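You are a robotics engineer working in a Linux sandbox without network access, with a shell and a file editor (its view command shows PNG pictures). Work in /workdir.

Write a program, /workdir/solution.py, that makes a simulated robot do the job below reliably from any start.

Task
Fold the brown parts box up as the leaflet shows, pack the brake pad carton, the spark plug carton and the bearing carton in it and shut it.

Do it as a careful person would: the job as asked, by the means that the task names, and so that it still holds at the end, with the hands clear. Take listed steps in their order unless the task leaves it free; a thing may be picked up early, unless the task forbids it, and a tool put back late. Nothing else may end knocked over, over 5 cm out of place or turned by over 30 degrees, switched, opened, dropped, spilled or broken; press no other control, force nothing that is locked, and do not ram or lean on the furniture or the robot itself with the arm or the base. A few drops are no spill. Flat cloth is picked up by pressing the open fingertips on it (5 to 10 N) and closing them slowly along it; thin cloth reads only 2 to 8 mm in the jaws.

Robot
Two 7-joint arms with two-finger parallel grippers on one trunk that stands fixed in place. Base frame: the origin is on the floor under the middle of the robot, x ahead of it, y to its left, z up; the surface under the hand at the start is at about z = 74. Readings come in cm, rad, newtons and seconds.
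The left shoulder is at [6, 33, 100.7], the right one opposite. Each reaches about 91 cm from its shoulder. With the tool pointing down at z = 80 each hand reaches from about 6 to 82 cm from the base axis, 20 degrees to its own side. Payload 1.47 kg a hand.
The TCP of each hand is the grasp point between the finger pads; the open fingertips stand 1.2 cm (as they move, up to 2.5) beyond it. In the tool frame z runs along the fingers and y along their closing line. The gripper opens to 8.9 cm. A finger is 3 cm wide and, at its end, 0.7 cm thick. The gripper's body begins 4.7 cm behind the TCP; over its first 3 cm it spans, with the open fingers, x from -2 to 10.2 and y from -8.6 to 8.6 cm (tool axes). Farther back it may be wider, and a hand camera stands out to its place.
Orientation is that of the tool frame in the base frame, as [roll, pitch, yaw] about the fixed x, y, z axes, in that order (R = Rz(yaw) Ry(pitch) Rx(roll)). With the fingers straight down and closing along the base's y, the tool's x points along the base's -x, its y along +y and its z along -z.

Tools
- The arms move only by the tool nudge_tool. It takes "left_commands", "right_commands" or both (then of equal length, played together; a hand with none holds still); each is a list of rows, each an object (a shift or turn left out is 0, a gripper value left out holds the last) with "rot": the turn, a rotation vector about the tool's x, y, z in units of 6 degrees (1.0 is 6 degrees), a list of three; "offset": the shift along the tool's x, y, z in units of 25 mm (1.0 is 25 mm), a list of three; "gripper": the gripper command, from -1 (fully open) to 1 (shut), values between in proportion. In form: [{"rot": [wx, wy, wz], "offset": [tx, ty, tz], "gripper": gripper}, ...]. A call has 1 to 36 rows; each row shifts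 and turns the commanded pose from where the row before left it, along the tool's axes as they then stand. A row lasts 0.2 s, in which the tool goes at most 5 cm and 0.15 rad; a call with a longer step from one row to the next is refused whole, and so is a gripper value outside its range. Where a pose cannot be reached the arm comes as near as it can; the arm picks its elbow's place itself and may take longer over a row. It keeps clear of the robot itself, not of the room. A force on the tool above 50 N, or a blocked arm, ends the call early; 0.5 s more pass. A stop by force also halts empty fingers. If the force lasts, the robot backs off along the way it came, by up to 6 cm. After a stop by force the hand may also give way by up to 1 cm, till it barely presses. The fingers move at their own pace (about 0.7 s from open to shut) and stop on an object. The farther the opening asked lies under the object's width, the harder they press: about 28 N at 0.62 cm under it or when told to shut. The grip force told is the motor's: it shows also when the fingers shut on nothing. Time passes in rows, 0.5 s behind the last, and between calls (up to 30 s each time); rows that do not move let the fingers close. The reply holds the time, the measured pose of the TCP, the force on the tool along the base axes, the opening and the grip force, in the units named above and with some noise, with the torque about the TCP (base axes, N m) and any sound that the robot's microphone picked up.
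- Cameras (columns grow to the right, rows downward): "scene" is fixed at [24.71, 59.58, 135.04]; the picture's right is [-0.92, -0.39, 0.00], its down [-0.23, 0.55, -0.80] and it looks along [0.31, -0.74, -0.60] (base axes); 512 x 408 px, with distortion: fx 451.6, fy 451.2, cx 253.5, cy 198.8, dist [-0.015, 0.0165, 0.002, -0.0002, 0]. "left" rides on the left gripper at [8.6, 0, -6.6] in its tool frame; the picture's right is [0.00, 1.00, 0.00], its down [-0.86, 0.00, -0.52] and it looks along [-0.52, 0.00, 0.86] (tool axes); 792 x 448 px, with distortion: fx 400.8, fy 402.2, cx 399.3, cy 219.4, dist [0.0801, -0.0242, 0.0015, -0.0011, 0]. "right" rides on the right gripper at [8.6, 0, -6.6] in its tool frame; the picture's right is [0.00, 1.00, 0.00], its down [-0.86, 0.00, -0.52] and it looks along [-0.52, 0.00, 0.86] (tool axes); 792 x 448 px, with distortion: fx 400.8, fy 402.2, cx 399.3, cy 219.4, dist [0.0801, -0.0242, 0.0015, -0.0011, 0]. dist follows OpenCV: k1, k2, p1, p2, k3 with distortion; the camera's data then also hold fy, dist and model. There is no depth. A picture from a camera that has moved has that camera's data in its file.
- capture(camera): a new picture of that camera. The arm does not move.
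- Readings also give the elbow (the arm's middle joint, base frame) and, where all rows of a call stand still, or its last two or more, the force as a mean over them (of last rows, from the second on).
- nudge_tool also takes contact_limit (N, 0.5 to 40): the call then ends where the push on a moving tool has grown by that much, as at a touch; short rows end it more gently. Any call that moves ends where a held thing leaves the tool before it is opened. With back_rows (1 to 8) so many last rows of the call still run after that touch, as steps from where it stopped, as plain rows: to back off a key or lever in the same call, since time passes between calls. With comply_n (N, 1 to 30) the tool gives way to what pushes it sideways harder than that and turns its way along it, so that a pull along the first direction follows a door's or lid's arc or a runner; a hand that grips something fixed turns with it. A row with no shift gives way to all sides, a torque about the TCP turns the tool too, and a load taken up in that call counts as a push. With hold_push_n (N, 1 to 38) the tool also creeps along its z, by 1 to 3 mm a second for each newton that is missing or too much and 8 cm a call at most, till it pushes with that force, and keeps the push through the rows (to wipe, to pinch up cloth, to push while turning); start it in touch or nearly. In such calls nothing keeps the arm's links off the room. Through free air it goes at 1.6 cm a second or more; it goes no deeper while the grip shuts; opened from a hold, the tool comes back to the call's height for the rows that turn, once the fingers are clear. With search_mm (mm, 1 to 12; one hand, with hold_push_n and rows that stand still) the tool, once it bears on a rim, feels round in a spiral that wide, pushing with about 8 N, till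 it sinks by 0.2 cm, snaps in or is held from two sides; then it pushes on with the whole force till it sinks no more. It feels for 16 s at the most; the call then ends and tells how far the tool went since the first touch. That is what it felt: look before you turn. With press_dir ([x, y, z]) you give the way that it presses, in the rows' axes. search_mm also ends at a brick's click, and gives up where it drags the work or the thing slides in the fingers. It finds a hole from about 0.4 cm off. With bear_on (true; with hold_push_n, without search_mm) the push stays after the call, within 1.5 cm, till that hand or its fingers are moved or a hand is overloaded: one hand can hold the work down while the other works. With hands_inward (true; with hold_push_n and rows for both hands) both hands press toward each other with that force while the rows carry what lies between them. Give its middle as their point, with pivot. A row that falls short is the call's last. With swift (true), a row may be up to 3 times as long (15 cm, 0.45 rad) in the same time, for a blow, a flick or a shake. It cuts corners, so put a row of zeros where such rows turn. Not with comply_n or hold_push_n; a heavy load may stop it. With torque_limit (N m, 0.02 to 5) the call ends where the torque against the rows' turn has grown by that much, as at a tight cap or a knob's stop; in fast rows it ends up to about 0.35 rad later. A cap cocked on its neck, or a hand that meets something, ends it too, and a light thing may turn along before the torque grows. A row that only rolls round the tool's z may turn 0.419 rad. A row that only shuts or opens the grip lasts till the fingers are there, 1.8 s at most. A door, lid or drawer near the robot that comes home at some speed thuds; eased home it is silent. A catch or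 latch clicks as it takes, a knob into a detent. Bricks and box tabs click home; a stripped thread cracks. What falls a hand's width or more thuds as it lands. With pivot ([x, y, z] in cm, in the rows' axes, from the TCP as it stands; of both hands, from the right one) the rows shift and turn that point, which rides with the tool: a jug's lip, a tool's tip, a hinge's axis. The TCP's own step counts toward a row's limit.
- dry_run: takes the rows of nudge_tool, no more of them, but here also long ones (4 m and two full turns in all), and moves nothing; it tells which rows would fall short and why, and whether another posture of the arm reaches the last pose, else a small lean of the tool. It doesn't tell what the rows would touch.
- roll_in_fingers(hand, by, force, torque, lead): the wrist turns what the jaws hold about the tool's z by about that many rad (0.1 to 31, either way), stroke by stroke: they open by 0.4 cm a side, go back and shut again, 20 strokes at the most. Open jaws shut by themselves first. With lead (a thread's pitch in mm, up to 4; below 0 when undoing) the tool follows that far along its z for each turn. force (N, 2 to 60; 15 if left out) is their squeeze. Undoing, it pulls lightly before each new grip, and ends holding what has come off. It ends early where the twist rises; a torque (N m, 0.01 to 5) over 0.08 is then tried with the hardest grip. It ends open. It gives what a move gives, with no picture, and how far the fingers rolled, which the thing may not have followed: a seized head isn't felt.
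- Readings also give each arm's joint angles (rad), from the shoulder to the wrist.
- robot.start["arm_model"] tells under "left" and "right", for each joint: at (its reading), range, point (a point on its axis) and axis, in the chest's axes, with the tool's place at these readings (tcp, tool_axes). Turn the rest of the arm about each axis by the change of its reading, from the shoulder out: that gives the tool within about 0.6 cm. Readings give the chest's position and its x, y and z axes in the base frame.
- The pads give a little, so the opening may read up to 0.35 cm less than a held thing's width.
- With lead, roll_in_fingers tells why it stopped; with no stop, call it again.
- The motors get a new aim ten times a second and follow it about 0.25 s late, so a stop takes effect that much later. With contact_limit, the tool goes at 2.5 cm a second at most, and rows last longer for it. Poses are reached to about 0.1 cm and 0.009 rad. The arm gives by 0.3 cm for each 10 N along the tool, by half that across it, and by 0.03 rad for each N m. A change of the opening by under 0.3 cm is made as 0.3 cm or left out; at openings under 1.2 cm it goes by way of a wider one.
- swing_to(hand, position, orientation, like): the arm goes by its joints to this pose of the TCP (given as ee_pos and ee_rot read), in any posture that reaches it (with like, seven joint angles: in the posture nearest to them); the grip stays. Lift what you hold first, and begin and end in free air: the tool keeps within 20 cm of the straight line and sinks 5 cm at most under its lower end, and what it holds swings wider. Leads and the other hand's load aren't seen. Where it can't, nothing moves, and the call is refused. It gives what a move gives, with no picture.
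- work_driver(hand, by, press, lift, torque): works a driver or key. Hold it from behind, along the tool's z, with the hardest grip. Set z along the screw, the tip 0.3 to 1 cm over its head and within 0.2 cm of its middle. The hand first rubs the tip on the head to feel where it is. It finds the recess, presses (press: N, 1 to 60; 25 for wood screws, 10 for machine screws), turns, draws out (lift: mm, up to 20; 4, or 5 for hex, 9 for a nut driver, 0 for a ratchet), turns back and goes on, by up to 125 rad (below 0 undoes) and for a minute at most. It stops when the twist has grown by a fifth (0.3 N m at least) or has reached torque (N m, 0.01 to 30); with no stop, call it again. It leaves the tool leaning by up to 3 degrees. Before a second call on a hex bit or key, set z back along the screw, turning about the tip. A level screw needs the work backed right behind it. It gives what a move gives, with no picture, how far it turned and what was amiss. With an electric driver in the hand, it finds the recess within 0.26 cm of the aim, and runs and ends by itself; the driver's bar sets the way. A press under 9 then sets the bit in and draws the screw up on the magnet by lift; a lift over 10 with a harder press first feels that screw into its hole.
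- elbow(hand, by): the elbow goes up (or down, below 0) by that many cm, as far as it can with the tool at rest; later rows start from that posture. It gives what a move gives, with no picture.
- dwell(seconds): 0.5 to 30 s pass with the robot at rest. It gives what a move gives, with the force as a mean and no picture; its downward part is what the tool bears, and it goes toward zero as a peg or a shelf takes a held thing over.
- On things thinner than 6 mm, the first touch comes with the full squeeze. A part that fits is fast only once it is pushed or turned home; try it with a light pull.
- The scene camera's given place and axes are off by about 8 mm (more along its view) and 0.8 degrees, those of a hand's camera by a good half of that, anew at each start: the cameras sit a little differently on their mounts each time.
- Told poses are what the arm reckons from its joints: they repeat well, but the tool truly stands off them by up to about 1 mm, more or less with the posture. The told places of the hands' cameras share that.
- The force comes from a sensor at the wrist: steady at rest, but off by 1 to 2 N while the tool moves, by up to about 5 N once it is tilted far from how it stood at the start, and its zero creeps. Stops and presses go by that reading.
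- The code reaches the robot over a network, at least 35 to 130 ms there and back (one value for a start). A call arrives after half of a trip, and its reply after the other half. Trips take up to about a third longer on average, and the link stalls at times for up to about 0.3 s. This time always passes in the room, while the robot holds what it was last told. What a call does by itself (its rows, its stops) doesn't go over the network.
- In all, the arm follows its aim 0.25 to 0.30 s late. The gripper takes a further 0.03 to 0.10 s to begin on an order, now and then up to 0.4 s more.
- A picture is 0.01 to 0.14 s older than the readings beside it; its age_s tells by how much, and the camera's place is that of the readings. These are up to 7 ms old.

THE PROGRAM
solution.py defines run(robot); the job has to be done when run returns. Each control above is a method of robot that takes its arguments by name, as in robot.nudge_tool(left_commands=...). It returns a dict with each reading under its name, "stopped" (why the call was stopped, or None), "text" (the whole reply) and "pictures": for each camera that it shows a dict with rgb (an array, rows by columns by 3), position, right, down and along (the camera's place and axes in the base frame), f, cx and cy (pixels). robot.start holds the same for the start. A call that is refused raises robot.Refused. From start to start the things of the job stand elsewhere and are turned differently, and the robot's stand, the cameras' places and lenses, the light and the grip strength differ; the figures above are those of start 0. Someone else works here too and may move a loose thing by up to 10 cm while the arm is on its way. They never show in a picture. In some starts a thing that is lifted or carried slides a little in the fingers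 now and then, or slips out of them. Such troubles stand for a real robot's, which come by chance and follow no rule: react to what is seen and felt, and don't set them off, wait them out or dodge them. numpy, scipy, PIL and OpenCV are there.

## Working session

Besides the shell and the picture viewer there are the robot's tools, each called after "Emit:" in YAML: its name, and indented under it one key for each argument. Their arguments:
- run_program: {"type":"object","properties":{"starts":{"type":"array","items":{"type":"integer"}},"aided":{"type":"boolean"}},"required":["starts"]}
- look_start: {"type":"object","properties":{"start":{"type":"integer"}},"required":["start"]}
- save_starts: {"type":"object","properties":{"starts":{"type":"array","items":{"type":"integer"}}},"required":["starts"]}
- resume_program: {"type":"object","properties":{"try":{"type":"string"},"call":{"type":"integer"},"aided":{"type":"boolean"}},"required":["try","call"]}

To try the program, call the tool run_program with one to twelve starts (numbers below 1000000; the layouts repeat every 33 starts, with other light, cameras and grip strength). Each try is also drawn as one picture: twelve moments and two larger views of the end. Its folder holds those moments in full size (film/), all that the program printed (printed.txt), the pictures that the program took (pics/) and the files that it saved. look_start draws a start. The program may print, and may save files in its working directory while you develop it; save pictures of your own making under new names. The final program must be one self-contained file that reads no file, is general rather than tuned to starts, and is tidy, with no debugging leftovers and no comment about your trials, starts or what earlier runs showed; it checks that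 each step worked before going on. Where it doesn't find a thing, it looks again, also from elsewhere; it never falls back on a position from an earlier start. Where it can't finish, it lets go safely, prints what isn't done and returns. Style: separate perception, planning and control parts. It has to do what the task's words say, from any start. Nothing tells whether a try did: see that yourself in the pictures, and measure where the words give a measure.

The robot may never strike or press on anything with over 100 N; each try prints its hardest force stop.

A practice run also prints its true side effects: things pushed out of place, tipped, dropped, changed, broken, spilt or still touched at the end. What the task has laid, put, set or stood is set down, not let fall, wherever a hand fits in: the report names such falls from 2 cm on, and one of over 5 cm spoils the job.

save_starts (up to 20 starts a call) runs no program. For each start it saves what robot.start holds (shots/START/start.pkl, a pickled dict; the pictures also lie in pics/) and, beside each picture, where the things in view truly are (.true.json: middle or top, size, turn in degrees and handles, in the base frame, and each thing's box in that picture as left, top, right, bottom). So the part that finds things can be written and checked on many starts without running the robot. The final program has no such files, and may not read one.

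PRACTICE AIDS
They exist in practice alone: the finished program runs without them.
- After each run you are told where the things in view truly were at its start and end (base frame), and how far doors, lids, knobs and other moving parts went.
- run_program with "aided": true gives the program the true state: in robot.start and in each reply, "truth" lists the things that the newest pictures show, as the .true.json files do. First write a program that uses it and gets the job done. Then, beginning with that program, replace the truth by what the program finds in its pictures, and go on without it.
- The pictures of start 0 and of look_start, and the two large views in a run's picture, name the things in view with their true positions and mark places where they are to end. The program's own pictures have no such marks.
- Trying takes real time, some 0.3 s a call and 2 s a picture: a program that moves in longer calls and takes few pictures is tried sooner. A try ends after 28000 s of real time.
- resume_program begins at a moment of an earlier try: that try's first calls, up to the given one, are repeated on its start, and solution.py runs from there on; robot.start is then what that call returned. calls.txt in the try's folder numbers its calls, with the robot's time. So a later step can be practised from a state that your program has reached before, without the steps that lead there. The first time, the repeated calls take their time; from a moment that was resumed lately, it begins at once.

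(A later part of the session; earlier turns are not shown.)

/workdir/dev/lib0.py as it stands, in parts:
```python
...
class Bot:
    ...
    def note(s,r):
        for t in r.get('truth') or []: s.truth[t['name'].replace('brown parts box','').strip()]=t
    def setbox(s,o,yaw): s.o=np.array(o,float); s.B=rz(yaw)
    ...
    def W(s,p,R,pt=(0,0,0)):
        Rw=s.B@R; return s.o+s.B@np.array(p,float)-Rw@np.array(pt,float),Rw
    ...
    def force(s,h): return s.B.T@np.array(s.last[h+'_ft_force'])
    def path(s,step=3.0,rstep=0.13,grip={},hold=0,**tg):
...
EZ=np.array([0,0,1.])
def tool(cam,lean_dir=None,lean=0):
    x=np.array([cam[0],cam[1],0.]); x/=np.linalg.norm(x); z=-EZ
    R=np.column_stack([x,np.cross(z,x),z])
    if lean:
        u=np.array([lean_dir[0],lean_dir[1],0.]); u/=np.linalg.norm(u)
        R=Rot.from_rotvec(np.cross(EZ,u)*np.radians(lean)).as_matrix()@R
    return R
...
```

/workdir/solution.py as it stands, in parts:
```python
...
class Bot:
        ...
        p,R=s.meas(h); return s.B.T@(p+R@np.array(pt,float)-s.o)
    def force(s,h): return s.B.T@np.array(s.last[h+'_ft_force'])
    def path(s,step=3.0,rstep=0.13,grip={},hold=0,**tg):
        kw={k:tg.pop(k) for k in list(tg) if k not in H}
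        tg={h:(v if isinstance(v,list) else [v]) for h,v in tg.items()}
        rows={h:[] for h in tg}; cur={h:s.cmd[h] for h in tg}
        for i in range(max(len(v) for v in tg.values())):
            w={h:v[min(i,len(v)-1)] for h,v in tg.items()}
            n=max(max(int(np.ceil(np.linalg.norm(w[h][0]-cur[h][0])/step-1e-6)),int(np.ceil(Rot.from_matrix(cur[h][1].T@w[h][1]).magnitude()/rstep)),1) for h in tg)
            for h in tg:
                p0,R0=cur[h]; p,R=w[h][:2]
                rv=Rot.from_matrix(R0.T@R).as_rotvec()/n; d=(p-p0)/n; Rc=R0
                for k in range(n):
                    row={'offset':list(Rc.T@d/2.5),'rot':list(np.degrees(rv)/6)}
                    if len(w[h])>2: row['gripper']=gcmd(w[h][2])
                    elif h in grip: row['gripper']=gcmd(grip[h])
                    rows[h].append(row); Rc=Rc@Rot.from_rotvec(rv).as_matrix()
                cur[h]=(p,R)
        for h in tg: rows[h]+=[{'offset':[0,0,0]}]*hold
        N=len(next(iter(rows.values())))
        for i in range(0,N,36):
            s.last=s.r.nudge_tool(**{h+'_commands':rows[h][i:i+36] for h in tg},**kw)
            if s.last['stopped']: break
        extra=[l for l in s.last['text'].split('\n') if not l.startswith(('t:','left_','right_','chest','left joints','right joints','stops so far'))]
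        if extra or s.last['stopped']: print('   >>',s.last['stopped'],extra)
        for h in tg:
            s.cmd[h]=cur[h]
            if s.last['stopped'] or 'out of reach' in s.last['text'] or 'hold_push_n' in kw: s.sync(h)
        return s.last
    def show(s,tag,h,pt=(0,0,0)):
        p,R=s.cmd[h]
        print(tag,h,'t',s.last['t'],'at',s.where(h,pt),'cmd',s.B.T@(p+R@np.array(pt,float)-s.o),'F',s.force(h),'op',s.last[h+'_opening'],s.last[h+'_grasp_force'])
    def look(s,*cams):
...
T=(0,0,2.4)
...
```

Emit:
run_program:
  starts: [12]
  aided: true

```text
start 12: the program ran to its end; ended at 108 s after 52 calls; force stops 0; side effects: kitbox is still touched; kitbox right side is still touched; picture: runs/012_start12/film.png
truly, at the start (base frame, cm): brown parts box middle [48.0, -3.3, 74.1], turned -92.0 degrees; brake pad carton middle [39.2, -27.3, 75.3], turned -164.0 degrees; brown parts box inside top [48.2, -3.3, 74.3], turned -92.0 degrees; spark plug carton middle [40.3, 28.3, 75.2], turned -103.0 degrees; bearing carton middle [48.7, 30.6, 75.0], turned -104.0 degrees; brown parts box right side middle [47.6, -14.6, 74.1], turned to 0.0 degrees (shut 90.0, open 0.0); brown parts box left side middle [48.5, 8.0, 74.1], turned to 0.0 degrees (shut 90.0, open 0.0); brown parts box left front ear middle [39.0, 8.4, 74.1], turned to -0.0 degrees (shut 90.0, open 0.0); brown parts box right front ear middle [38.0, -14.2, 74.1], turned to -0.0 degrees (shut 90.0, open 0.0); brown parts box front wall middle [38.7, -2.9, 74.1], turned to -0.0 degrees (shut 90.0, open 0.0); brown parts box wall top middle [36.2, -2.8, 74.1], turned to -0.0 degrees (shut 90.0, open 0.0); brown parts box right back ear middle [56.8, -15.0, 74.1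], turned to 0.0 degrees (shut 90.0, open 0.0); brown parts box left back ear middle [57.8, 7.6, 74.1], turned to 0.0 degrees (shut 90.0, open 0.0); brown parts box inner wall middle [33.8, -2.7, 74.1], turned to 0.0 degrees (shut 90.0, open 0.0); brown parts box back wall middle [57.3, -3.7, 74.1], turned to -0.0 degrees (shut 90.0, open 0.0); brown parts box right lid wing middle [66.0, -14.4, 74.1], turned to 0.0 degrees (shut 90.0, open 0.0)
truly, at the end (base frame, cm): brown parts box middle [48.0, -3.3, 74.1], turned -92.0 degrees; brake pad carton middle [39.2, -27.3, 75.3], turned -164.0 degrees; brown parts box inside top [48.2, -3.3, 74.3], turned -92.0 degrees; spark plug carton middle [40.3, 28.3, 75.2], turned -103.0 degrees; bearing carton middle [48.7, 30.6, 75.0], turned -104.0 degrees; brown parts box right side middle [47.6, -13.1, 76.2], turned to 72.2 degrees (shut 90.0, open 0.0); brown parts box left side middle [48.5, 8.0, 74.2], turned to 0.2 degrees (shut 90.0, open 0.0); brown parts box back wall middle [57.4, -3.7, 74.1], turned to 0.2 degrees (shut 90.0, open 0.0); brown parts box left back ear middle [57.8, 7.6, 74.2], turned to 0.2 degrees (shut 90.0, open 0.0); brown parts box right back ear middle [56.9, -13.4, 76.2], turned to 0.1 degrees (shut 90.0, open 0.0); brown parts box right front ear middle [38.1, -12.7, 76.2], turned to -0.0 degrees (shut 90.0, open 0.0); brown parts box front wall middle [38.7, -2.9, 74.2], turned to 0.0 degrees (shut 90.0, open 0.0); brown parts box left front ear middle [39.0, 8.4, 74.2], turned to 0.0 degrees (shut 90.0, open 0.0); brown parts box wall top middle [36.2, -2.8, 74.2], turned to -0.0 degrees (shut 90.0, open 0.0); brown parts box inner wall middle [33.8, -2.7, 74.2], turned to -0.0 degrees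 (shut 90.0, open 0.0); brown parts box lid middle [66.2, -4.0, 74.2], turned to -0.1 degrees (shut 90.0, open 0.0)
truly, parts that move: brown parts box right side turns from 90 (shut) to 0 (open) degrees: 0 at the start, 0 to 116.1 on the way, 72.2 at the end; brown parts box left side turns from 90 (shut) to 0 (open) degrees: 0 at the start, 0 to 0.2 on the way, 0.2 at the end; brown parts box left front ear turns from 90 (shut) to 0 (open) degrees: -0 at the start, -0 to -0 on the way, 0 at the end; brown parts box right front ear turns from 90 (shut) to 0 (open) degrees: -0 at the start, -0 to -0 on the way, -0 at the end; brown parts box front wall turns from 90 (shut) to 0 (open) degrees: -0 at the start, -0 to -0 on the way, 0 at the end; brown parts box wall top turns from 90 (shut) to 0 (open) degrees: -0 at the start, -0 to -0 on the way, -0 at the end; brown parts box right back ear turns from 90 (shut) to 0 (open) degrees: 0 at the start, 0 to 0.1 on the way, 0.1 at the end; brown parts box left back ear turns from 90 (shut) to 0 (open) degrees: 0 at the start, 0 to 0.2 on the way, 0.2 at the end
0.04 -12.88   1.81] cmd [ -0.   -11.84   1.87] F [ -0.59 -16.24   2.4 ] op 8.92 0.5
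   dF [ -0.5  -16.04   2.1 ]
   look {'BOX': ([48.0, -3.3, 74.1], -92.0, 0), 'right side': 24.7}
   look {'BOX': ([48.0, -3.3, 74.1], -92.0, 0), 'right side': 7.3}
low right t 27.1 at [  0.   -14.33   0.38] cmd [  0.   -14.35   0.35] F [0.5  0.02 0.6 ] op 8.88 0.1
in right t 29.1 at [  0.05 -13.18   0.33] cmd [ -0.   -12.85   0.35] F [-0.28 -5.12  0.5 ] op 8.88 0.4
   look {'BOX': ([48.0, -3.3, 74.1], -92.0, 0), 'right side': 7.9}
in right t 31.3 at [  0.08 -12.59   0.91] cmd [ -0.   -12.15   1.  ] F [ 0.55 -5.78 -0.7 ] op 8.92 0.2
   look {'BOX': ([48.0, -3.3, 74.1], -92.0, 0), 'right side': 20.7}
in right t 33.5 at [  0.05 -11.73   1.74] cmd [  0.   -11.35   1.8 ] F [ 0.65 -5.68 -0.7 ] op 8.92 0.3
   look {'BOX': ([48.0, -3.3, 74.1], -92.0, 0), 'right side': 37.6}
   look {'BOX': ([48.0, -3.3, 74.1], -92.0, 0), 'right side': 16.0}
   dF-10 [-0.29 -4.82 -1.1 ]
arc 60 right t 41.2 at [ -0.04 -11.02   2.59] cmd [  0.   -10.65   2.74] F [-0.77 -5.34 -0.6 ] op 8.92 0.1
   dF [-0.75 -5.64 -0.9 ]
   look {'BOX': ([48.0, -3.3, 74.1], -92.0, 0), 'right side': 53.4}
   look {'BOX': ([48.0, -3.3, 74.1], -92.0, 0), 'right side': 26.0}
   dF-10 [-0.17 -5.31 -0.2 ]
arc 88 right t 48.9 at [-0.01 -9.5   3.13] cmd [ 0.   -9.25  3.14] F [-0.19 -4.71  1.1 ] op 8.88 0.2
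   dF [-0.18 -5.01  0.8 ]
   look {'BOX': ([48.0, -3.3, 74.1], -92.0, 0), 'right side': 82.5}
   look {'BOX': ([48.0, -3.3, 74.1], -92.0, 0), 'right side': 43.1}
   dF-10 [-0.23 -3.81 -0.5 ]
arc 88 right t 55.6 at [ 0.03 -9.46  3.14] cmd [ 0.   -9.25  3.14] F [-1.42 -4.07  0.3 ] op 8.88 0.4
   dF [-1.41 -4.37  0.  ]
   dF waited [-0.93 -3.94  0.1 ]
   look {'BOX': ([48.0, -3.3, 74.1], -92.0, 0), 'right side': 83.8}
   look {'BOX': ([48.0, -3.3, 74.1], -92.0, 0), 'right side': 48.3}
   dF-10 [-1.4  -4.57  1.4 ]
arc 105 right t 75.9 at [ 0.03 -8.56  3.11] cmd [-0.   -8.37  3.04] F [-0.54 -3.73  0.5 ] op 8.88 0.0
   dF [-0.52 -4.03  0.2 ]
   look {'BOX': ([48.0, -3.3, 74.1], -92.0, 0), 'right side': 100.4}
   look {'BOX': ([48.0, -3.3, 74.1], -92.0, 0), 'right side': 56.7}
   dF-10 [-1.24 -3.66  1.3 ]
arc 120 right t 83.8 at [ 0.05 -7.8   2.9 ] cmd [ 0.   -7.65  2.74] F [-0.85 -3.34  2.4 ] op 8.88 0.5
   dF [-0.84 -3.64  2.1 ]
   look {'BOX': ([48.0, -3.3, 74.1], -92.0, 0), 'right side': 116.1}
   look {'BOX': ([48.0, -3.3, 74.1], -92.0, 0), 'right side': 71.9}
   look {'BOX': ([48.0, -3.3, 74.1], -92.0, 0), 'right side': 72.2}
```

```bash
cd /workdir; tail -5 runs/012_start12/calls.txt | cut -c1-200; cat > dev/e.py <<'EOF'
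def ang(b,h,name):
    r=b.r.capture(camera=h); b.note(r); return b.truth[name]['now']
def run(robot):
    b=Bot(robot); b.setbox((48,-3.35,74),-2.5)
    h='right'; o='left'; s=-1; u=np.array([0,s,0.])
    hinge=np.array([0,s*9.15,0]); cam=(1,0); P=(0,4.44*np.sign(tool(cam)[:,1]@u),1.19)
    at=lambda r,z,l=4: b.W(hinge+u*r+EZ*z,tool(cam,u,l),P)
    arc=lambda a,r=3.0: at(r*np.cos(np.radians(a)),0.14+r*np.sin(np.radians(a)),np.interp(a,[90,140],[40,25]))
    a0=72
    def go(a1,**k):
        nonlocal a0
        b.path(right=[arc(a) for a in np.linspace(a0,a1,int(abs(a1-a0)/10)+2)[1:]],step=0.8,**k); a0=a1
    go(45,hold=4); f0=b.force(h); print('rest',ang(b,h,'right side'))
    for a1,wait in ((120,0),(120,0),(120,30),(140,0),(160,0),(172,0)):
        go(a1,hold=4); print('to',a1,'wait',wait,'dF',b.force(h)-f0,'angle',ang(b,h,'right side'))
        if wait: robot.dwell(seconds=wait); b.path(right=b.cmd[h],hold=4);  print('   dF waited',b.force(h)-f0,'angle',ang(b,h,'right side'))
        go(55); print('   rest',ang(b,h,'right side'))
    robot.dwell(seconds=20);  print('   rest later',ang(b,h,'right side'))
EOF
cat dev/lib0.py dev/e.py > solution.py
```

```text
48 86.4 s nudge_tool
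49 86.5 s capture
50 107.2 s dwell
51 107.3 s capture
52 107.5 s capture
```

Emit:
resume_program:
  try: "012_start12"
  call: 49
  aided: true

```text
start 12: the program ran to its end; ended at 178 s after 31 calls; force stops 0; side effects: kitbox is still touched; picture: runs/013_start12/film.png
truly, at the start (base frame, cm): brown parts box middle [48.0, -3.3, 74.1], turned -92.0 degrees; brake pad carton middle [39.2, -27.3, 75.3], turned -164.0 degrees; brown parts box inside top [48.2, -3.3, 74.3], turned -92.0 degrees; spark plug carton middle [40.3, 28.3, 75.2], turned -103.0 degrees; bearing carton middle [48.7, 30.6, 75.0], turned -104.0 degrees; brown parts box right side middle [47.6, -14.6, 74.1], turned to 0.0 degrees (shut 90.0, open 0.0); brown parts box left side middle [48.5, 8.0, 74.1], turned to 0.0 degrees (shut 90.0, open 0.0); brown parts box left front ear middle [39.0, 8.4, 74.1], turned to -0.0 degrees (shut 90.0, open 0.0); brown parts box right front ear middle [38.0, -14.2, 74.1], turned to -0.0 degrees (shut 90.0, open 0.0); brown parts box front wall middle [38.7, -2.9, 74.1], turned to -0.0 degrees (shut 90.0, open 0.0); brown parts box wall top middle [36.2, -2.8, 74.1], turned to -0.0 degrees (shut 90.0, open 0.0); brown parts box right back ear middle [56.8, -15.0, 74.1], turned to 0.0 degrees (shut 90.0, open 0.0); brown parts box left back ear middle [57.8, 7.6, 74.1], turned to 0.0 degrees (shut 90.0, open 0.0); brown parts box inner wall middle [33.8, -2.7, 74.1], turned to 0.0 degrees (shut 90.0, open 0.0); brown parts box back wall middle [57.3, -3.7, 74.1], turned to -0.0 degrees (shut 90.0, open 0.0); brown parts box right lid wing middle [66.0, -14.4, 74.1], turned to 0.0 degrees (shut 90.0, open 0.0)
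truly, at the end (base frame, cm): brown parts box middle [48.0, -3.3, 74.1], turned -92.0 degrees; brake pad carton middle [39.2, -27.3, 75.3], turned -164.0 degrees; brown parts box inside top [48.2, -3.3, 74.3], turned -92.0 degrees; spark plug carton middle [40.3, 28.3, 75.2], turned -103.0 degrees; bearing carton middle [48.7, 30.6, 75.0], turned -104.0 degrees; brown parts box right side middle [47.7, -12.6, 76.3], turned to 85.7 degrees (shut 90.0, open 0.0); brown parts box left side middle [48.5, 8.1, 74.2], turned to 0.3 degrees (shut 90.0, open 0.0); brown parts box back wall middle [57.4, -3.7, 74.1], turned to 0.2 degrees (shut 90.0, open 0.0); brown parts box left back ear middle [57.8, 7.6, 74.2], turned to 0.3 degrees (shut 90.0, open 0.0); brown parts box right back ear middle [56.7, -13.9, 76.2], turned to -22.2 degrees (shut 90.0, open 0.0); brown parts box right front ear middle [38.3, -13.2, 76.2], turned to -22.2 degrees (shut 90.0, open 0.0); brown parts box front wall middle [38.7, -2.9, 74.2], turned to 0.0 degrees (shut 90.0, open 0.0); brown parts box left front ear middle [39.0, 8.4, 74.2], turned to 0.0 degrees (shut 90.0, open 0.0); brown parts box wall top middle [36.2, -2.8, 74.2], turned to -0.0 degrees (shut 90.0, open 0.0); brown parts box inner wall middle [33.8, -2.7, 74.2], turned to -0.0 degrees (shut 90.0, open 0.0); brown parts box lid middle [66.2, -4.0, 74.2], turned to -0.2 degrees (shut 90.0, open 0.0)
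truly, parts that move: brown parts box right side turns from 90 (shut) to 0 (open) degrees: 0 at the start, 0 to 150.7 on the way, 85.7 at the end; brown parts box left side turns from 90 (shut) to 0 (open) degrees: 0 at the start, 0 to 0.3 on the way, 0.3 at the end; brown parts box left front ear turns from 90 (shut) to 0 (open) degrees: -0 at the start, -0 to -0 on the way, 0 at the end; brown parts box right front ear turns from 90 (shut) to 0 (open) degrees: -0 at the start, -42.3 to -0 on the way, -22.2 at the end; brown parts box front wall turns from 90 (shut) to 0 (open) degrees: -0 at the start, -0 to -0 on the way, 0 at the end; brown parts box wall top turns from 90 (shut) to 0 (open) degrees: -0 at the start, -0 to -0 on the way, -0 at the end; brown parts box right back ear turns from 90 (shut) to 0 (open) degrees: 0 at the start, -42.3 to 0.1 on the way, -22.2 at the end; brown parts box left back ear turns from 90 (shut) to 0 (open) degrees: 0 at the start, 0 to 0.3 on the way, 0.3 at the end
rest 63.9
to 120 wait 0 dF [-0.07 -3.01  1.7 ] angle 116.7
   rest 66.1
to 120 wait 0 dF [-0.46 -3.12  1.8 ] angle 116.8
   rest 67.3
to 120 wait 30 dF [ 0.72 -2.77  0.9 ] angle 116.9
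   dF waited [ 0.62 -2.68  1.  ] angle 116.9
   rest 68.9
to 140 wait 0 dF [-1.12 -4.15  3.9 ] angle 135.3
   rest 75.2
to 160 wait 0 dF [ -4.29 -11.7    9.7 ] angle 144.2
   rest 80.9
to 172 wait 0 dF [ -5.64 -12.96  15.2 ] angle 150.7
   rest 85.7
   rest later 85.7
```

```bash
cd /workdir; cat > dev/lib1.py <<'EOF'
import numpy as np, cv2, json
from scipy.spatial.transform import Rotation as Rot
np.set_printoptions(precision=2,suppress=True,linewidth=200)
HANDS=('left','right'); HAND={1:'left',-1:'right'}; SIGN={'left':1,'right':-1}
EX,EY,EZ=np.eye(3)
OPEN=8.89
def vec(*a): return np.array(a,float)
def unit(v): return np.asarray(v,float)/np.linalg.norm(v)
def turn(axis,deg): return Rot.from_rotvec(unit(axis)*np.radians(deg)).as_matrix()
def cosd(a): return np.cos(np.radians(a))
def sind(a): return np.sin(np.radians(a))
def tip_length(op): return np.sqrt(5.5**2-(op/2-0.9)**2)-3.004
def upright(az): return turn(EZ,az)@np.diag([1.,-1,-1])
def attitude(az,toward=None,lean=0):
    R=upright(az)
    return turn(np.cross(EZ,toward),lean)@R if lean else R
def split(h,R):
    up=-R[:,2]; ax=np.cross(EZ,up); n=np.linalg.norm(ax)
    tilt=ax/n*np.arctan2(n,up[2]) if n>1e-9 else np.zeros(3)
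    x=Rot.from_rotvec(-tilt).apply(R[:,0]); mid=-35*SIGN[h]
    return (np.degrees(np.arctan2(x[1],x[0]))-mid+180)%360-180+mid,tilt
def pad(R,outward,op=OPEN): return vec(0,np.sign(R[:,1]@outward)*op/2,tip_length(op))
TIP=vec(0,0,2.42)
class Frame:
    def __init__(s,o,yaw): s.o=np.array(o,float); s.yaw=yaw; s.R=turn(EZ,yaw)
    def world(s,p): return s.o+np.asarray(p,float)@s.R.T
    def local(s,p): return (np.asarray(p,float)-s.o)@s.R
    def pose(s,p,R,pt=TIP,op=None):
        Rw=s.R@R; return s.world(p)-Rw@pt,Rw,op
class Arms:
    def __init__(s,robot):
        s.r=robot; s.last=robot.start; s.aim={h:s.pose(h) for h in HANDS}; s.truth={}; s.note(robot.start)
    def note(s,r):
        for t in r.get('truth') or []: s.truth[t['name'].replace('brown parts box','').strip()]=t
    def pose(s,h): return np.array(s.last[h+'_ee_pos']),Rot.from_euler('xyz',s.last[h+'_ee_rot']).as_matrix()
    def point(s,h,pt=TIP):
        p,R=s.pose(h); return p+R@pt
    def force(s,h): return np.array(s.last[h+'_ft_force'])
    def sync(s,h): s.aim[h]=s.pose(h)
    def rows(s,h,poses,step,rstep):
        out=[]; p0,R0=s.aim[h]
        for p,R,op in poses:
            rv=Rot.from_matrix(R0.T@R).as_rotvec()
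            n=max(1,int(np.ceil(max(np.linalg.norm(p-p0)/step,np.linalg.norm(rv)/rstep)-1e-6)))
            for k in range(n):
                Rk=R0@Rot.from_rotvec(rv*k/n).as_matrix()
                row={'offset':list(Rk.T@(p-p0)/n/2.5),'rot':list(np.degrees(rv)/n/6)}
                if op is not None: row['gripper']=float(np.clip(1-2*op/OPEN,-1,1))
                out.append(row)
            p0,R0=p,R
        s.aim[h]=(p0,R0); return out
    def move(s,paths,step=4.0,rstep=0.14,rest=0,**kw):
        rows={h:s.rows(h,v if isinstance(v,list) else [v],step,rstep) for h,v in paths.items()}
        N=max(map(len,rows.values()))+rest
        for h in rows: rows[h]+=[{'offset':[0,0,0]}]*(N-len(rows[h]))
        for i in range(0,N,36):
            s.last=s.r.nudge_tool(**{h+'_commands':rows[h][i:i+36] for h in rows},**kw)
            extra=[l for l in s.last['text'].split('\n') if not l.startswith(('t:','left_','right_','chest','left joints','right joints','stops so far'))]
            if extra or s.last['stopped']: print('   >>',s.last['t'],s.last['stopped'],extra)
            if s.last['stopped']: break
        for h in rows:
            if s.last['stopped'] or 'hold_push_n' in kw: s.sync(h)
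        return s.last
    def route(s,h,goal,height):
        p0,R0=s.aim[h]; p1,R1,op=goal
        a0,t0=split(h,R0); a1,t1=split(h,R1)
        q0=vec(p0[0],p0[1],max(p0[2],height)); q1=vec(p1[0],p1[1],max(p1[2],height))
        n=int(max(np.linalg.norm(q1-q0)/4.0,(np.radians(abs(a1-a0))+np.linalg.norm(t1-t0))/0.135))+1
        way=[(q0+(q1-q0)*f,Rot.from_rotvec(t0+(t1-t0)*f).as_matrix()@upright(a0+(a1-a0)*f),op) for f in np.arange(1,n+1)/n]
        return ([(q0,R0,None)] if q0[2]>p0[2] else [])+way+([goal] if q1[2]>p1[2] else [])
    def travel(s,goals,height=84,rest=2):
        s.move({h:s.route(h,g,height) for h,g in goals.items()},rest=rest)
        for h in goals:
            e=np.linalg.norm(s.pose(h)[0]-s.aim[h][0]); er=np.degrees(Rot.from_matrix(s.pose(h)[1].T@s.aim[h][1]).magnitude())
            if e>0.4 or er>2: print('   !! travel error',h,round(e,2),round(er,1),s.last[h+'_joint angles'])
            s.sync(h)
    def grip(s,h,op,rest=0): return s.move({h:(*s.aim[h],op)},rest=rest)
    def press(s,h,F):
        v=vec(6,33*SIGN[h],0)-s.aim[h][0]; v[2]=0; d=unit(0.45*unit(v)-EZ)
        s.move({h:(*s.aim[h],None)},rest=10,hold_push_n=F,bear_on=True,press_dir=list(s.aim[h][1].T@d))
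    def unpress(s,h):
        s.sync(h); p,R=s.aim[h]; s.move({h:(p+3.5*EZ,R,None)},step=1.2,rest=2); s.sync(h)
    def show(s,tag,h,box,pt=TIP):
        p,R=s.aim[h]
        print(tag,h,'t',s.last['t'],'at',box.local(s.point(h,pt)),'aim',box.local(p+R@pt),'F',s.force(h)@box.R,'op',s.last[h+'_opening'],s.last[h+'_grasp_force'])
    def look(s,*cams,only=None):
        ang={}
        for c in cams:
            r=s.r.capture(camera=c); s.note(r)
            for t in r.get('truth') or []:
                n=t['name'].replace('brown parts box','').strip()
                if 'now' in t and abs(t['now'])>0.6 and (only is None or any(k in n for k in only)): ang[n.replace('right ','R').replace('left ','L')]=t['now']
                if n=='' and only is None: ang['BOX']=(t['centre'],t['yaw'],t['tilt'])
        print('   look',str(ang).replace("'",''))
    def true_box(s):
        l=np.array(s.truth['left side']['pivot']); r=np.array(s.truth['right side']['pivot']); v=l-r
        o=(l+r)/2; o[2]=74; yaw=np.degrees(np.arctan2(v[1],v[0]))-90; print('box',o,round(yaw,1))
        return Frame(o,yaw)
WORLD=Frame((0,0,0),0)
def home(h): return WORLD.pose((42,24*SIGN[h],90),upright(0))
def hold_floor(A,box,h,xy,az=0,toward=None,lean=22,F=38):
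    R=attitude(az,SIGN[h]*EY if toward is None else toward,lean)
    A.travel({h:box.pose((*xy,0.9),R,op=0)},height=84)
    A.press(h,F); A.show('bear',h,box)
def lift_edge(A,box,h,hinge,u,L,az,push=15,top=48):
    R=attitude(az,u,3); P=pad(R,u)
    at=lambda r,z: box.pose(hinge+u*r+EZ*z,R,P,OPEN)
    out=box.R@u
    A.travel({h:at(L+0.7,0.6)}); f0=A.force(h)
    z=0.05
    for k in range(8):
        A.move({h:at(L+0.7,z)},step=0.12,rest=2)
        f=(A.force(h)-f0)[2]
        if f>1.0: break
        z-=0.12
    z+=f/28-0.08
    r=L-0.8
    for k in range(4):
        A.move({h:at(r,z)},step=0.25,rest=2)
        f=(A.force(h)-f0)@out
        if f>push-1.2: break
        r-=(push-f)/14
    A.show('edge',h,box,P)
    re=(box.local(A.point(h,P))-hinge)@u; over=re-r
    A.move({h:[at(r*cosd(a),z+(re-0.5*over)*sind(a)) for a in np.linspace(0,top,int(np.radians(top)*L/0.3)+1)[1:]]},rest=2)
    A.show('top',h,box,P)
    A.move({h:[at(re*cosd(a)+0.3,z+re*sind(a)-0.2) for a in np.linspace(top-8,12,3)]+[at(L+1.0,1.2)]},step=1)
def fold_over(A,box,h,hinge,u,L,az,angle):
    P=pad(upright(az),u)
    at=lambda r,z,l: box.pose(hinge+u*r+EZ*z,attitude(az,u,l),P,OPEN)
    arc=lambda a: at(3.0*cosd(a),0.14+3.0*sind(a),np.interp(a,[90,140],[35,25]))
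    A.move({h:[at(L+0.9,0.4,25),at(L-0.8,0.45,25),at(L-1.4,1.0,35)]+[arc(a) for a in np.arange(40,angle,10)]+[arc(angle)]},step=0.5,rest=3)
    A.show('over',h,box,P); A.look(h,only=['side'])
    A.move({h:[arc(a) for a in np.linspace(angle,58,7)]},step=1)
def fold_side(A,box,s):
    h=HAND[s]; o=HAND[-s]
    hold_floor(A,box,o,(0,-4*s))
    lift_edge(A,box,h,vec(0,9.15*s,0),s*EY,4.35,0); A.look(h,only=['side'])
    fold_over(A,box,h,vec(0,9.15*s,0),s*EY,4.35,0,141); A.look(h)
def drag(A,box,s,goal):
    h=HAND[s]
    A.travel({h:box.pose((0,9.15*s,1.6),upright(0),op=5)})
    A.grip(h,0,rest=1); A.show('pinch',h,box)
    n=int(max(np.linalg.norm(goal.o-box.o)/1.5,abs(goal.yaw-box.yaw)/3))+1
    A.move({h:[Frame(box.o+(goal.o-box.o)*f,box.yaw+(goal.yaw-box.yaw)*f).pose((0,9.15*s,1.6),upright(0)) for f in np.arange(1,n+1)/n]},rest=2)
    A.grip(h,5)
def fold_ear(A,box,s,e,angle=150):
    h=HAND[s]; hinge=vec(6.83*e,9.5*s,2.3); R=upright(0)
    def at(a):
        d=vec(e*cosd(a),-s*sind(a),0); n=vec(-e*sind(a),-s*cosd(a),0)
        return box.pose(hinge+3.8*d-n*(0.14+1.45*abs(n[0])+1.3*abs(n[1])),R,op=0)
    A.travel({h:box.pose((e*10.6,s*12.6,2.3),R,op=0)},height=83.5)
    A.move({h:[at(a) for a in np.arange(0,angle+1,10)]},step=1,rest=2); A.show('ear',h,box); A.look(h,only=['ear','side'])
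    A.move({h:[at(a) for a in np.linspace(angle,62,6)]},step=1.5); A.look(h,only=['ear','side'])
EOF
cat > dev/e.py <<'EOF'
def run(robot):
    A=Arms(robot); box=A.true_box()
    A.travel({h:home(h) for h in HANDS},height=90)
    fold_side(A,box,-1)
    A.unpress('left'); A.travel({'left':home('left')})
    A.look('right','left'); box=A.true_box()
    drag(A,box,-1,Frame((40,0,74),0))
    A.travel({'right':home('right')}); A.look('right','left'); box=A.true_box()
    fold_side(A,box,1)
    for e in (1,-1): fold_ear(A,box,1,e)
    A.travel({'left':home('left')}); A.unpress('right'); A.travel({'right':home('right')}); A.look('right','left'); box=A.true_box()
    hold_floor(A,box,'left',(2,4.5),F=30)
    for e in (1,-1): fold_ear(A,box,-1,e)
    A.travel({'right':box.pose((-10,-8,14),upright(-90))})
    A.look('right','scene')
EOF
cat dev/lib1.py dev/e.py > solution.py
```

```text
(no output)
```

Emit:
run_program:
  starts: [12]
  aided: true

```text
start 12: the program ran to its end; ended at 142 s after 72 calls; force stops 0; side effects: kitbox is still touched; kitbox left side is still touched; picture: runs/014_start12/film.png
truly, at the start (base frame, cm): brown parts box middle [48.0, -3.3, 74.1], turned -92.0 degrees; brake pad carton middle [39.2, -27.3, 75.3], turned -164.0 degrees; brown parts box inside top [48.2, -3.3, 74.3], turned -92.0 degrees; spark plug carton middle [40.3, 28.3, 75.2], turned -103.0 degrees; bearing carton middle [48.7, 30.6, 75.0], turned -104.0 degrees; brown parts box right side middle [47.6, -14.6, 74.1], turned to 0.0 degrees (shut 90.0, open 0.0); brown parts box left side middle [48.5, 8.0, 74.1], turned to 0.0 degrees (shut 90.0, open 0.0); brown parts box left front ear middle [39.0, 8.4, 74.1], turned to -0.0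 degrees (shut 90.0, open 0.0); brown parts box right front ear middle [38.0, -14.2, 74.1], turned to -0.0 degrees (shut 90.0, open 0.0); brown parts box front wall middle [38.7, -2.9, 74.1], turned to -0.0 degrees (shut 90.0, open 0.0); brown parts box wall top middle [36.2, -2.8, 74.1], turned to -0.0 degrees (shut 90.0, open 0.0); brown parts box right back ear middle [56.8, -15.0, 74.1], turned to 0.0 degrees (shut 90.0, open 0.0); brown parts box left back ear middle [57.8, 7.6, 74.1], turned to 0.0 degrees (shut 90.0, open 0.0); brown parts box inner wall middle [33.8, -2.7, 74.1], turned to 0.0 degrees (shut 90.0, open 0.0); brown parts box back wall middle [57.3, -3.7, 74.1], turned to -0.0 degrees (shut 90.0, open 0.0); brown parts box right lid wing middle [66.0, -14.4, 74.1], turned to 0.0 degrees (shut 90.0, open 0.0)
truly, at the end (base frame, cm): brown parts box middle [39.6, -0.2, 74.1], turned -90.0 degrees; brake pad carton middle [39.2, -27.3, 75.3], turned -164.0 degrees; brown parts box inside top [39.7, -0.2, 74.3], turned -90.0 degrees; spark plug carton middle [40.3, 28.3, 75.2], turned -103.0 degrees; bearing carton middle [48.7, 30.6, 75.0], turned -104.0 degrees; brown parts box left side middle [39.5, 9.7, 76.2], turned to 69.1 degrees (shut 90.0, open 0.0); brown parts box left back ear middle [47.0, 7.5, 77.0], turned to 74.7 degrees (shut 90.0, open 0.0); brown parts box left front ear middle [32.1, 7.2, 77.1], turned to 75.7 degrees (shut 90.0, open 0.0); brown parts box back wall middle [48.9, -0.2, 74.1], turned to 0.3 degrees (shut 90.0, open 0.0); brown parts box front wall middle [30.2, -0.2, 74.2], turned to 0.3 degrees (shut 90.0, open 0.0); brown parts box right front ear middle [32.0, -7.6, 77.0], turned to 74.6 degrees (shut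 90.0, open 0.0); brown parts box right back ear middle [47.0, -7.8, 76.9], turned to 74.6 degrees (shut 90.0, open 0.0); brown parts box wall top middle [27.7, -0.2, 74.2], turned to -0.0 degrees (shut 90.0, open 0.0); brown parts box right side middle [39.6, -10.1, 76.2], turned to 71.1 degrees (shut 90.0, open 0.0); brown parts box inner wall middle [25.3, -0.3, 74.2], turned to -0.0 degrees (shut 90.0, open 0.0); brown parts box left lid wing middle [57.9, 10.1, 74.2], turned to 0.0 degrees (shut 90.0, open 0.0)
truly, parts that move: brown parts box right side turns from 90 (shut) to 0 (open) degrees: 0 at the start, 0 to 134.6 on the way, 71.1 at the end; brown parts box left side turns from 90 (shut) to 0 (open) degrees: 0 at the start, 0 to 134.7 on the way, 69.1 at the end; brown parts box left front ear turns from 90 (shut) to 0 (open) degrees: -0 at the start, -1.1 to 144.2 on the way, 75.7 at the end; brown parts box right front ear turns from 90 (shut) to 0 (open) degrees: -0 at the start, -0.8 to 141.8 on the way, 74.6 at the end; brown parts box front wall turns from 90 (shut) to 0 (open) degrees: -0 at the start, -0 to 0.4 on the way, 0.3 at the end; brown parts box wall top turns from 90 (shut) to 0 (open) degrees: -0 at the start, -0 to -0 on the way, -0 at the end; brown parts box right back ear turns from 90 (shut) to 0 (open) degrees: 0 at the start, -0.8 to 142 on the way, 74.6 at the end; brown parts box left back ear turns from 90 (shut) to 0 (open) degrees: 0 at the start, -1.1 to 142.2 on the way, 74.7 at the end
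X: ([47.4, -2.8, 74.1], -92.0, 0), Rside: 73.1, Rback ear: -0.8, Rfront ear: -0.8}
box [47.45 -2.75 74.  ] -2.2
pinch right t 47.2 at [ 0.1  -9.17  1.61] aim [ 0.1  -9.17  1.58] F [-1.08 -0.54  2.7 ] op 0.28 25.0
   look {BOX: ([39.9, 0.0, 74.2], -90.0, 0), Rside: 73.3, Rback ear: -0.8, Rfront ear: -0.8}
box [39.9   0.05 74.  ] 0.0
bear right t 59.0 at [-0.11 -4.35  0.34] aim [-0.11 -4.35  0.34] F [-1.8  2.6 41.1] op 0.0 22.8
edge left t 68.7 at [-0.01 13.29  0.04] aim [ 0.   12.29 -0.08] F [-0.2 15.   7.3] op 8.92 0.8
top left t 72.2 at [-0.04 12.27  2.66] aim [ 0.   11.25  2.63] F [-0.5 16.2  7.1] op 8.92 0.4
   look {Lside: 15.0, Rside: 70.9}
over left t 83.4 at [0.08 6.95 2.28] aim [0.   6.82 2.03] F [0.5 3.1 4.7] op 8.92 1.1
   look {Rside: 70.7, Lside: 134.7}
   look {BOX: ([39.9, -0.1, 74.1], -90.0, 0), Lside: 73.4, Rside: 70.6, Lback ear: -1.1, Rback ear: -0.8, Rfront ear: -0.8, Lfront ear: -1.1}
ear left t 92.9 at [4.48 5.87 2.36] aim [4.53 5.88 2.3 ] F [ 0.1 -0.2  0.6] op 0.0 22.9
   look {Lback ear: 142.2, Rside: 70.5, Lside: 71.6, Rback ear: -0.8, Rfront ear: -0.8, Lfront ear: -1.1}
   look {Lback ear: 74.8, Rside: 70.4, Rback ear: -0.8, Rfront ear: -0.8, Lside: 71.3}
ear left t 103.1 at [-4.4   5.9   2.38] aim [-4.53  5.88  2.3 ] F [-0.3 -0.2  0.7] op 0.0 22.5
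   look {Lfront ear: 144.1, Rside: 70.2, Lside: 71.6, Rback ear: -0.8, Rfront ear: -0.8, Lback ear: 74.8}
   look {Lfront ear: 75.9, Rside: 70.2, Rback ear: -0.8, Rfront ear: -0.8, Lside: 70.6, Lback ear: 74.8}
   look {BOX: ([39.5, -0.2, 74.2], -90.0, 0), Rside: 69.8, Lside: 70.6, Rback ear: -0.8, Lback ear: 74.8, Rfront ear: -0.8, Lfront ear: 75.8}
box [39.5  -0.25 74.  ] 0.0
bear left t 118.3 at [1.87 4.65 0.35] aim [1.87 4.65 0.35] F [-1.7 -1.5 32.8] op 0.0 22.7
ear right t 125.2 at [ 4.54 -5.9   2.24] aim [ 4.53 -5.88  2.3 ] F [0.  0.3 0.1] op 0.0 22.5
   look {Rback ear: 141.9, Lside: 69.9, Lback ear: 74.7, Rside: 71.9, Lfront ear: 75.8, Rfront ear: -0.8}
   look {Rback ear: 74.6, Lside: 69.8, Lback ear: 74.7, Lfront ear: 75.8, Rside: 71.4}
ear right t 135.1 at [-4.5  -5.95  2.3 ] aim [-4.53 -5.88  2.3 ] F [-0.7  0.4  0.3] op 0.0 22.4
   look {Rfront ear: 141.8, Lside: 69.4, Lback ear: 74.7, Rside: 71.7, Lfront ear: 75.8, Rback ear: 74.6}
   look {Rfront ear: 74.6, Lside: 69.3, Lback ear: 74.7, Lfront ear: 75.7, Rside: 71.2, Rback ear: 74.6}
   look {BOX: ([39.6, -0.2, 74.1], -90.0, 0), Lside: 69.1, Lback ear: 74.7, Lfront ear: 75.7, Rfront ear: 74.6, Rback ear: 74.6, Rside: 71.1}
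```

```bash
cd /workdir; head -12 runs/014_start12/printed.txt | cut -c1-200; tail -4 runs/014_start12/calls.txt; ls runs/014_start12/film
```

```text
box [48.   -3.35 74.  ] -2.5
bear left t 11.6 at [-0.02  4.1   0.33] aim [-0.02  4.1   0.33] F [-0.39 -2.42 40.7 ] op 0.0 21.7
edge right t 21.1 at [  0.01 -13.33   0.03] aim [  0.   -12.32  -0.08] F [ -1.88 -14.2    5.5 ] op 8.92 0.6
top right t 24.5 at [  0.03 -12.28   2.73] aim [  0.   -11.27   2.65] F [ -1.7  -13.69   5.7 ] op 8.92 0.8
   look {Rside: 15.6}
over right t 35.7 at [ 0.12 -6.94  2.32] aim [-0.   -6.82  2.03] F [-0.68 -2.83  4.2 ] op 8.92 0.8
   look {Rside: 134.6}
   look {BOX: ([48.0, -3.2, 74.1], -92.0, 0), Rside: 73.2, Rback ear: -0.8, Rfront ear: -0.8}
   look {BOX: ([47.4, -2.8, 74.1], -92.0, 0), Rside: 73.1, Rback ear: -0.8, Rfront ear: -0.8}
box [47.45 -2.75 74.  ] -2.2
pinch right t 47.2 at [ 0.1  -9.17  1.61] aim [ 0.1  -9.17  1.58] F [-1.08 -0.54  2.7 ] op 0.28 25.0
   look {BOX: ([39.9, 0.0, 74.2], -90.0, 0), Rside: 73.3, Rback ear: -0.8, Rfront ear: -0.8}
69 137.5 s capture
70 141.5 s nudge_tool
71 141.7 s capture
72 141.8 s capture
00_0s.png
01_12s.png
02_25s.png
03_40s.png
04_51s.png
05_61s.png
06_74s.png
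07_88s.png
08_103s.png
09_118s.png
10_135s.png
11_142s.png
```

View /workdir/runs/014_start12/film.png

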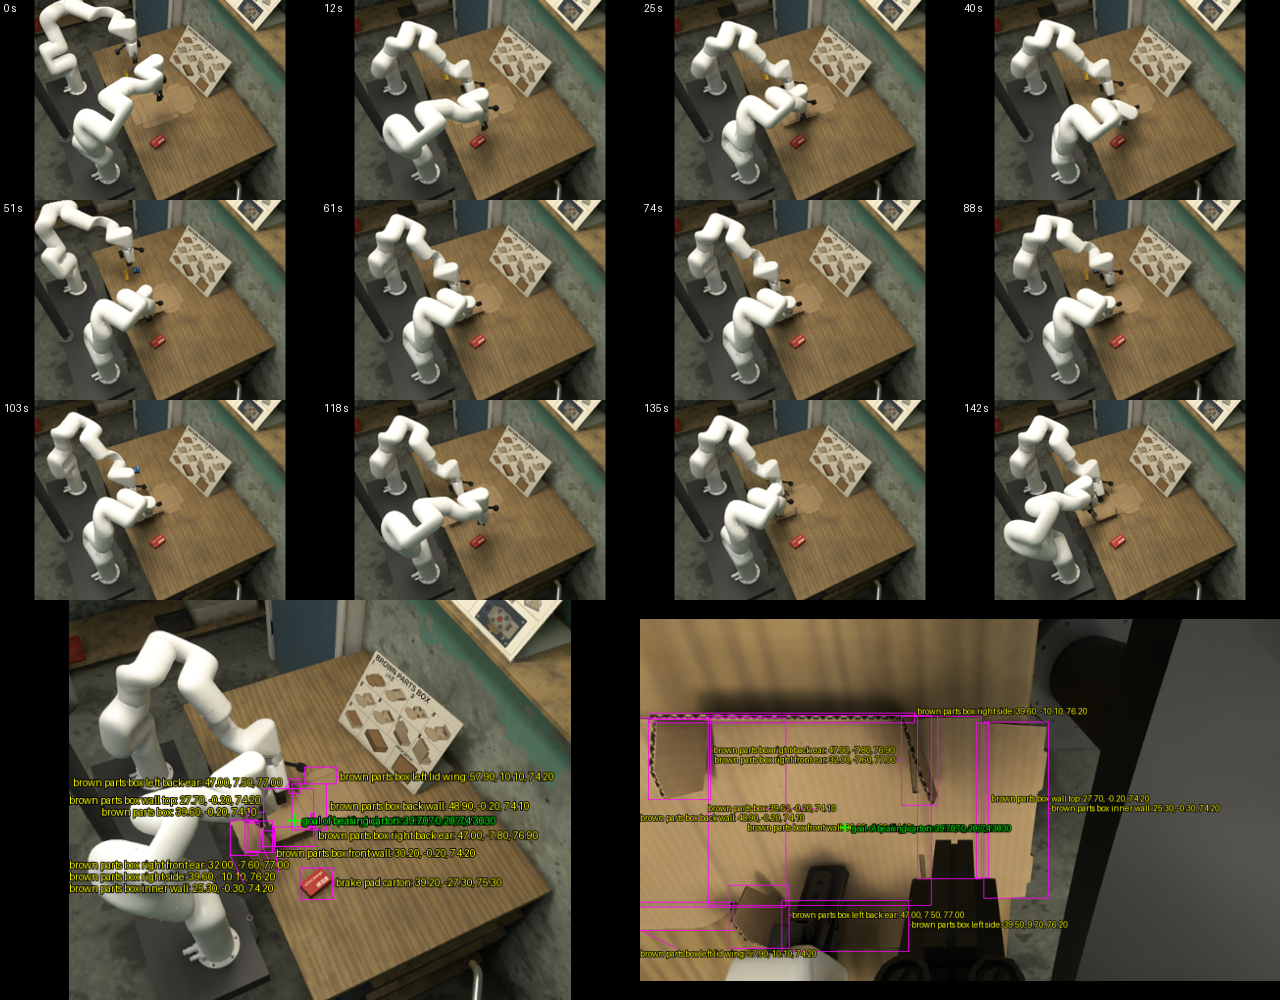

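```bash
cd /workdir; python3 - <<'EOF'
s=open('dev/lib1.py').read()
s=s.replace('''        v=vec(6,33*SIGN[h],0)-s.aim[h][0]; v[2]=0; d=unit(0.45*unit(v)-EZ)
''','''        d=s.press_dir(h)
''').replace('''    def unpress(s,h):
        s.sync(h); p,R=s.aim[h]; s.move({h:(p+3.5*EZ,R,None)},step=1.2,rest=2); s.sync(h)''','''    def press_dir(s,h):
        v=vec(6,33*SIGN[h],0)-s.aim[h][0]; v[2]=0; return unit(0.45*unit(v)-EZ)
    def unpress(s,h):
        s.sync(h); p,R=s.aim[h]; q=p-2.0*s.press_dir(h); s.move({h:[(q,R,None),(q+1.8*EZ,R,None)]},step=0.7,rest=2); s.sync(h)''')
open('dev/lib1.py','w').write(s)
EOF
cat > dev/e.py <<'EOF'
FR=['wall','front ear','side']
def run(robot):
    A=Arms(robot); box=Frame((39.6,-0.2,74),0); h='right'; Y=-2.5
    R=attitude(-90,-EX,35); P=pad(R,-EX)
    at=lambda x,z,l=35,op=OPEN: box.pose((x,Y,z),attitude(-90,-EX,l),pad(R,-EX,op),op)
    arc=lambda a,r=7.6: at(-7.15-r*cosd(a),0.14+r*sind(a))
    A.travel({h:at(-18,1.5)}); A.move({h:[at(-17.6,-1.6),at(-15.2,-1.6)]},step=1,rest=2); A.show('under',h,box,P); A.look(h,only=FR)
    a0=-11
    for a1 in (20,50,75,92):
        A.move({h:[arc(a) for a in np.linspace(a0,a1,6)]},step=0.8,rest=2); a0=a1; A.show('arc%d'%a1,h,box,P); A.look(h,only=FR)
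    top=lambda b,r=3.2: at(-7.0-r*cosd(b),4.5+r*sind(b))
    b0=92
    for b1 in (115,140,165,185):
        A.move({h:[top(b) for b in np.linspace(b0,b1,4)]},step=0.5,rest=2); b0=b1; A.show('top%d'%b1,h,box,P); A.look(h,only=FR)
    A.move({h:[top(b,3.6) for b in np.linspace(b0,100,5)]+[at(-11.5,6.5)]},step=1,rest=2); A.look(h,'scene',only=FR)
    print(A.last['right_joint angles'])
EOF
cat dev/lib1.py dev/e.py > solution.py
```

```text
(no output)
```

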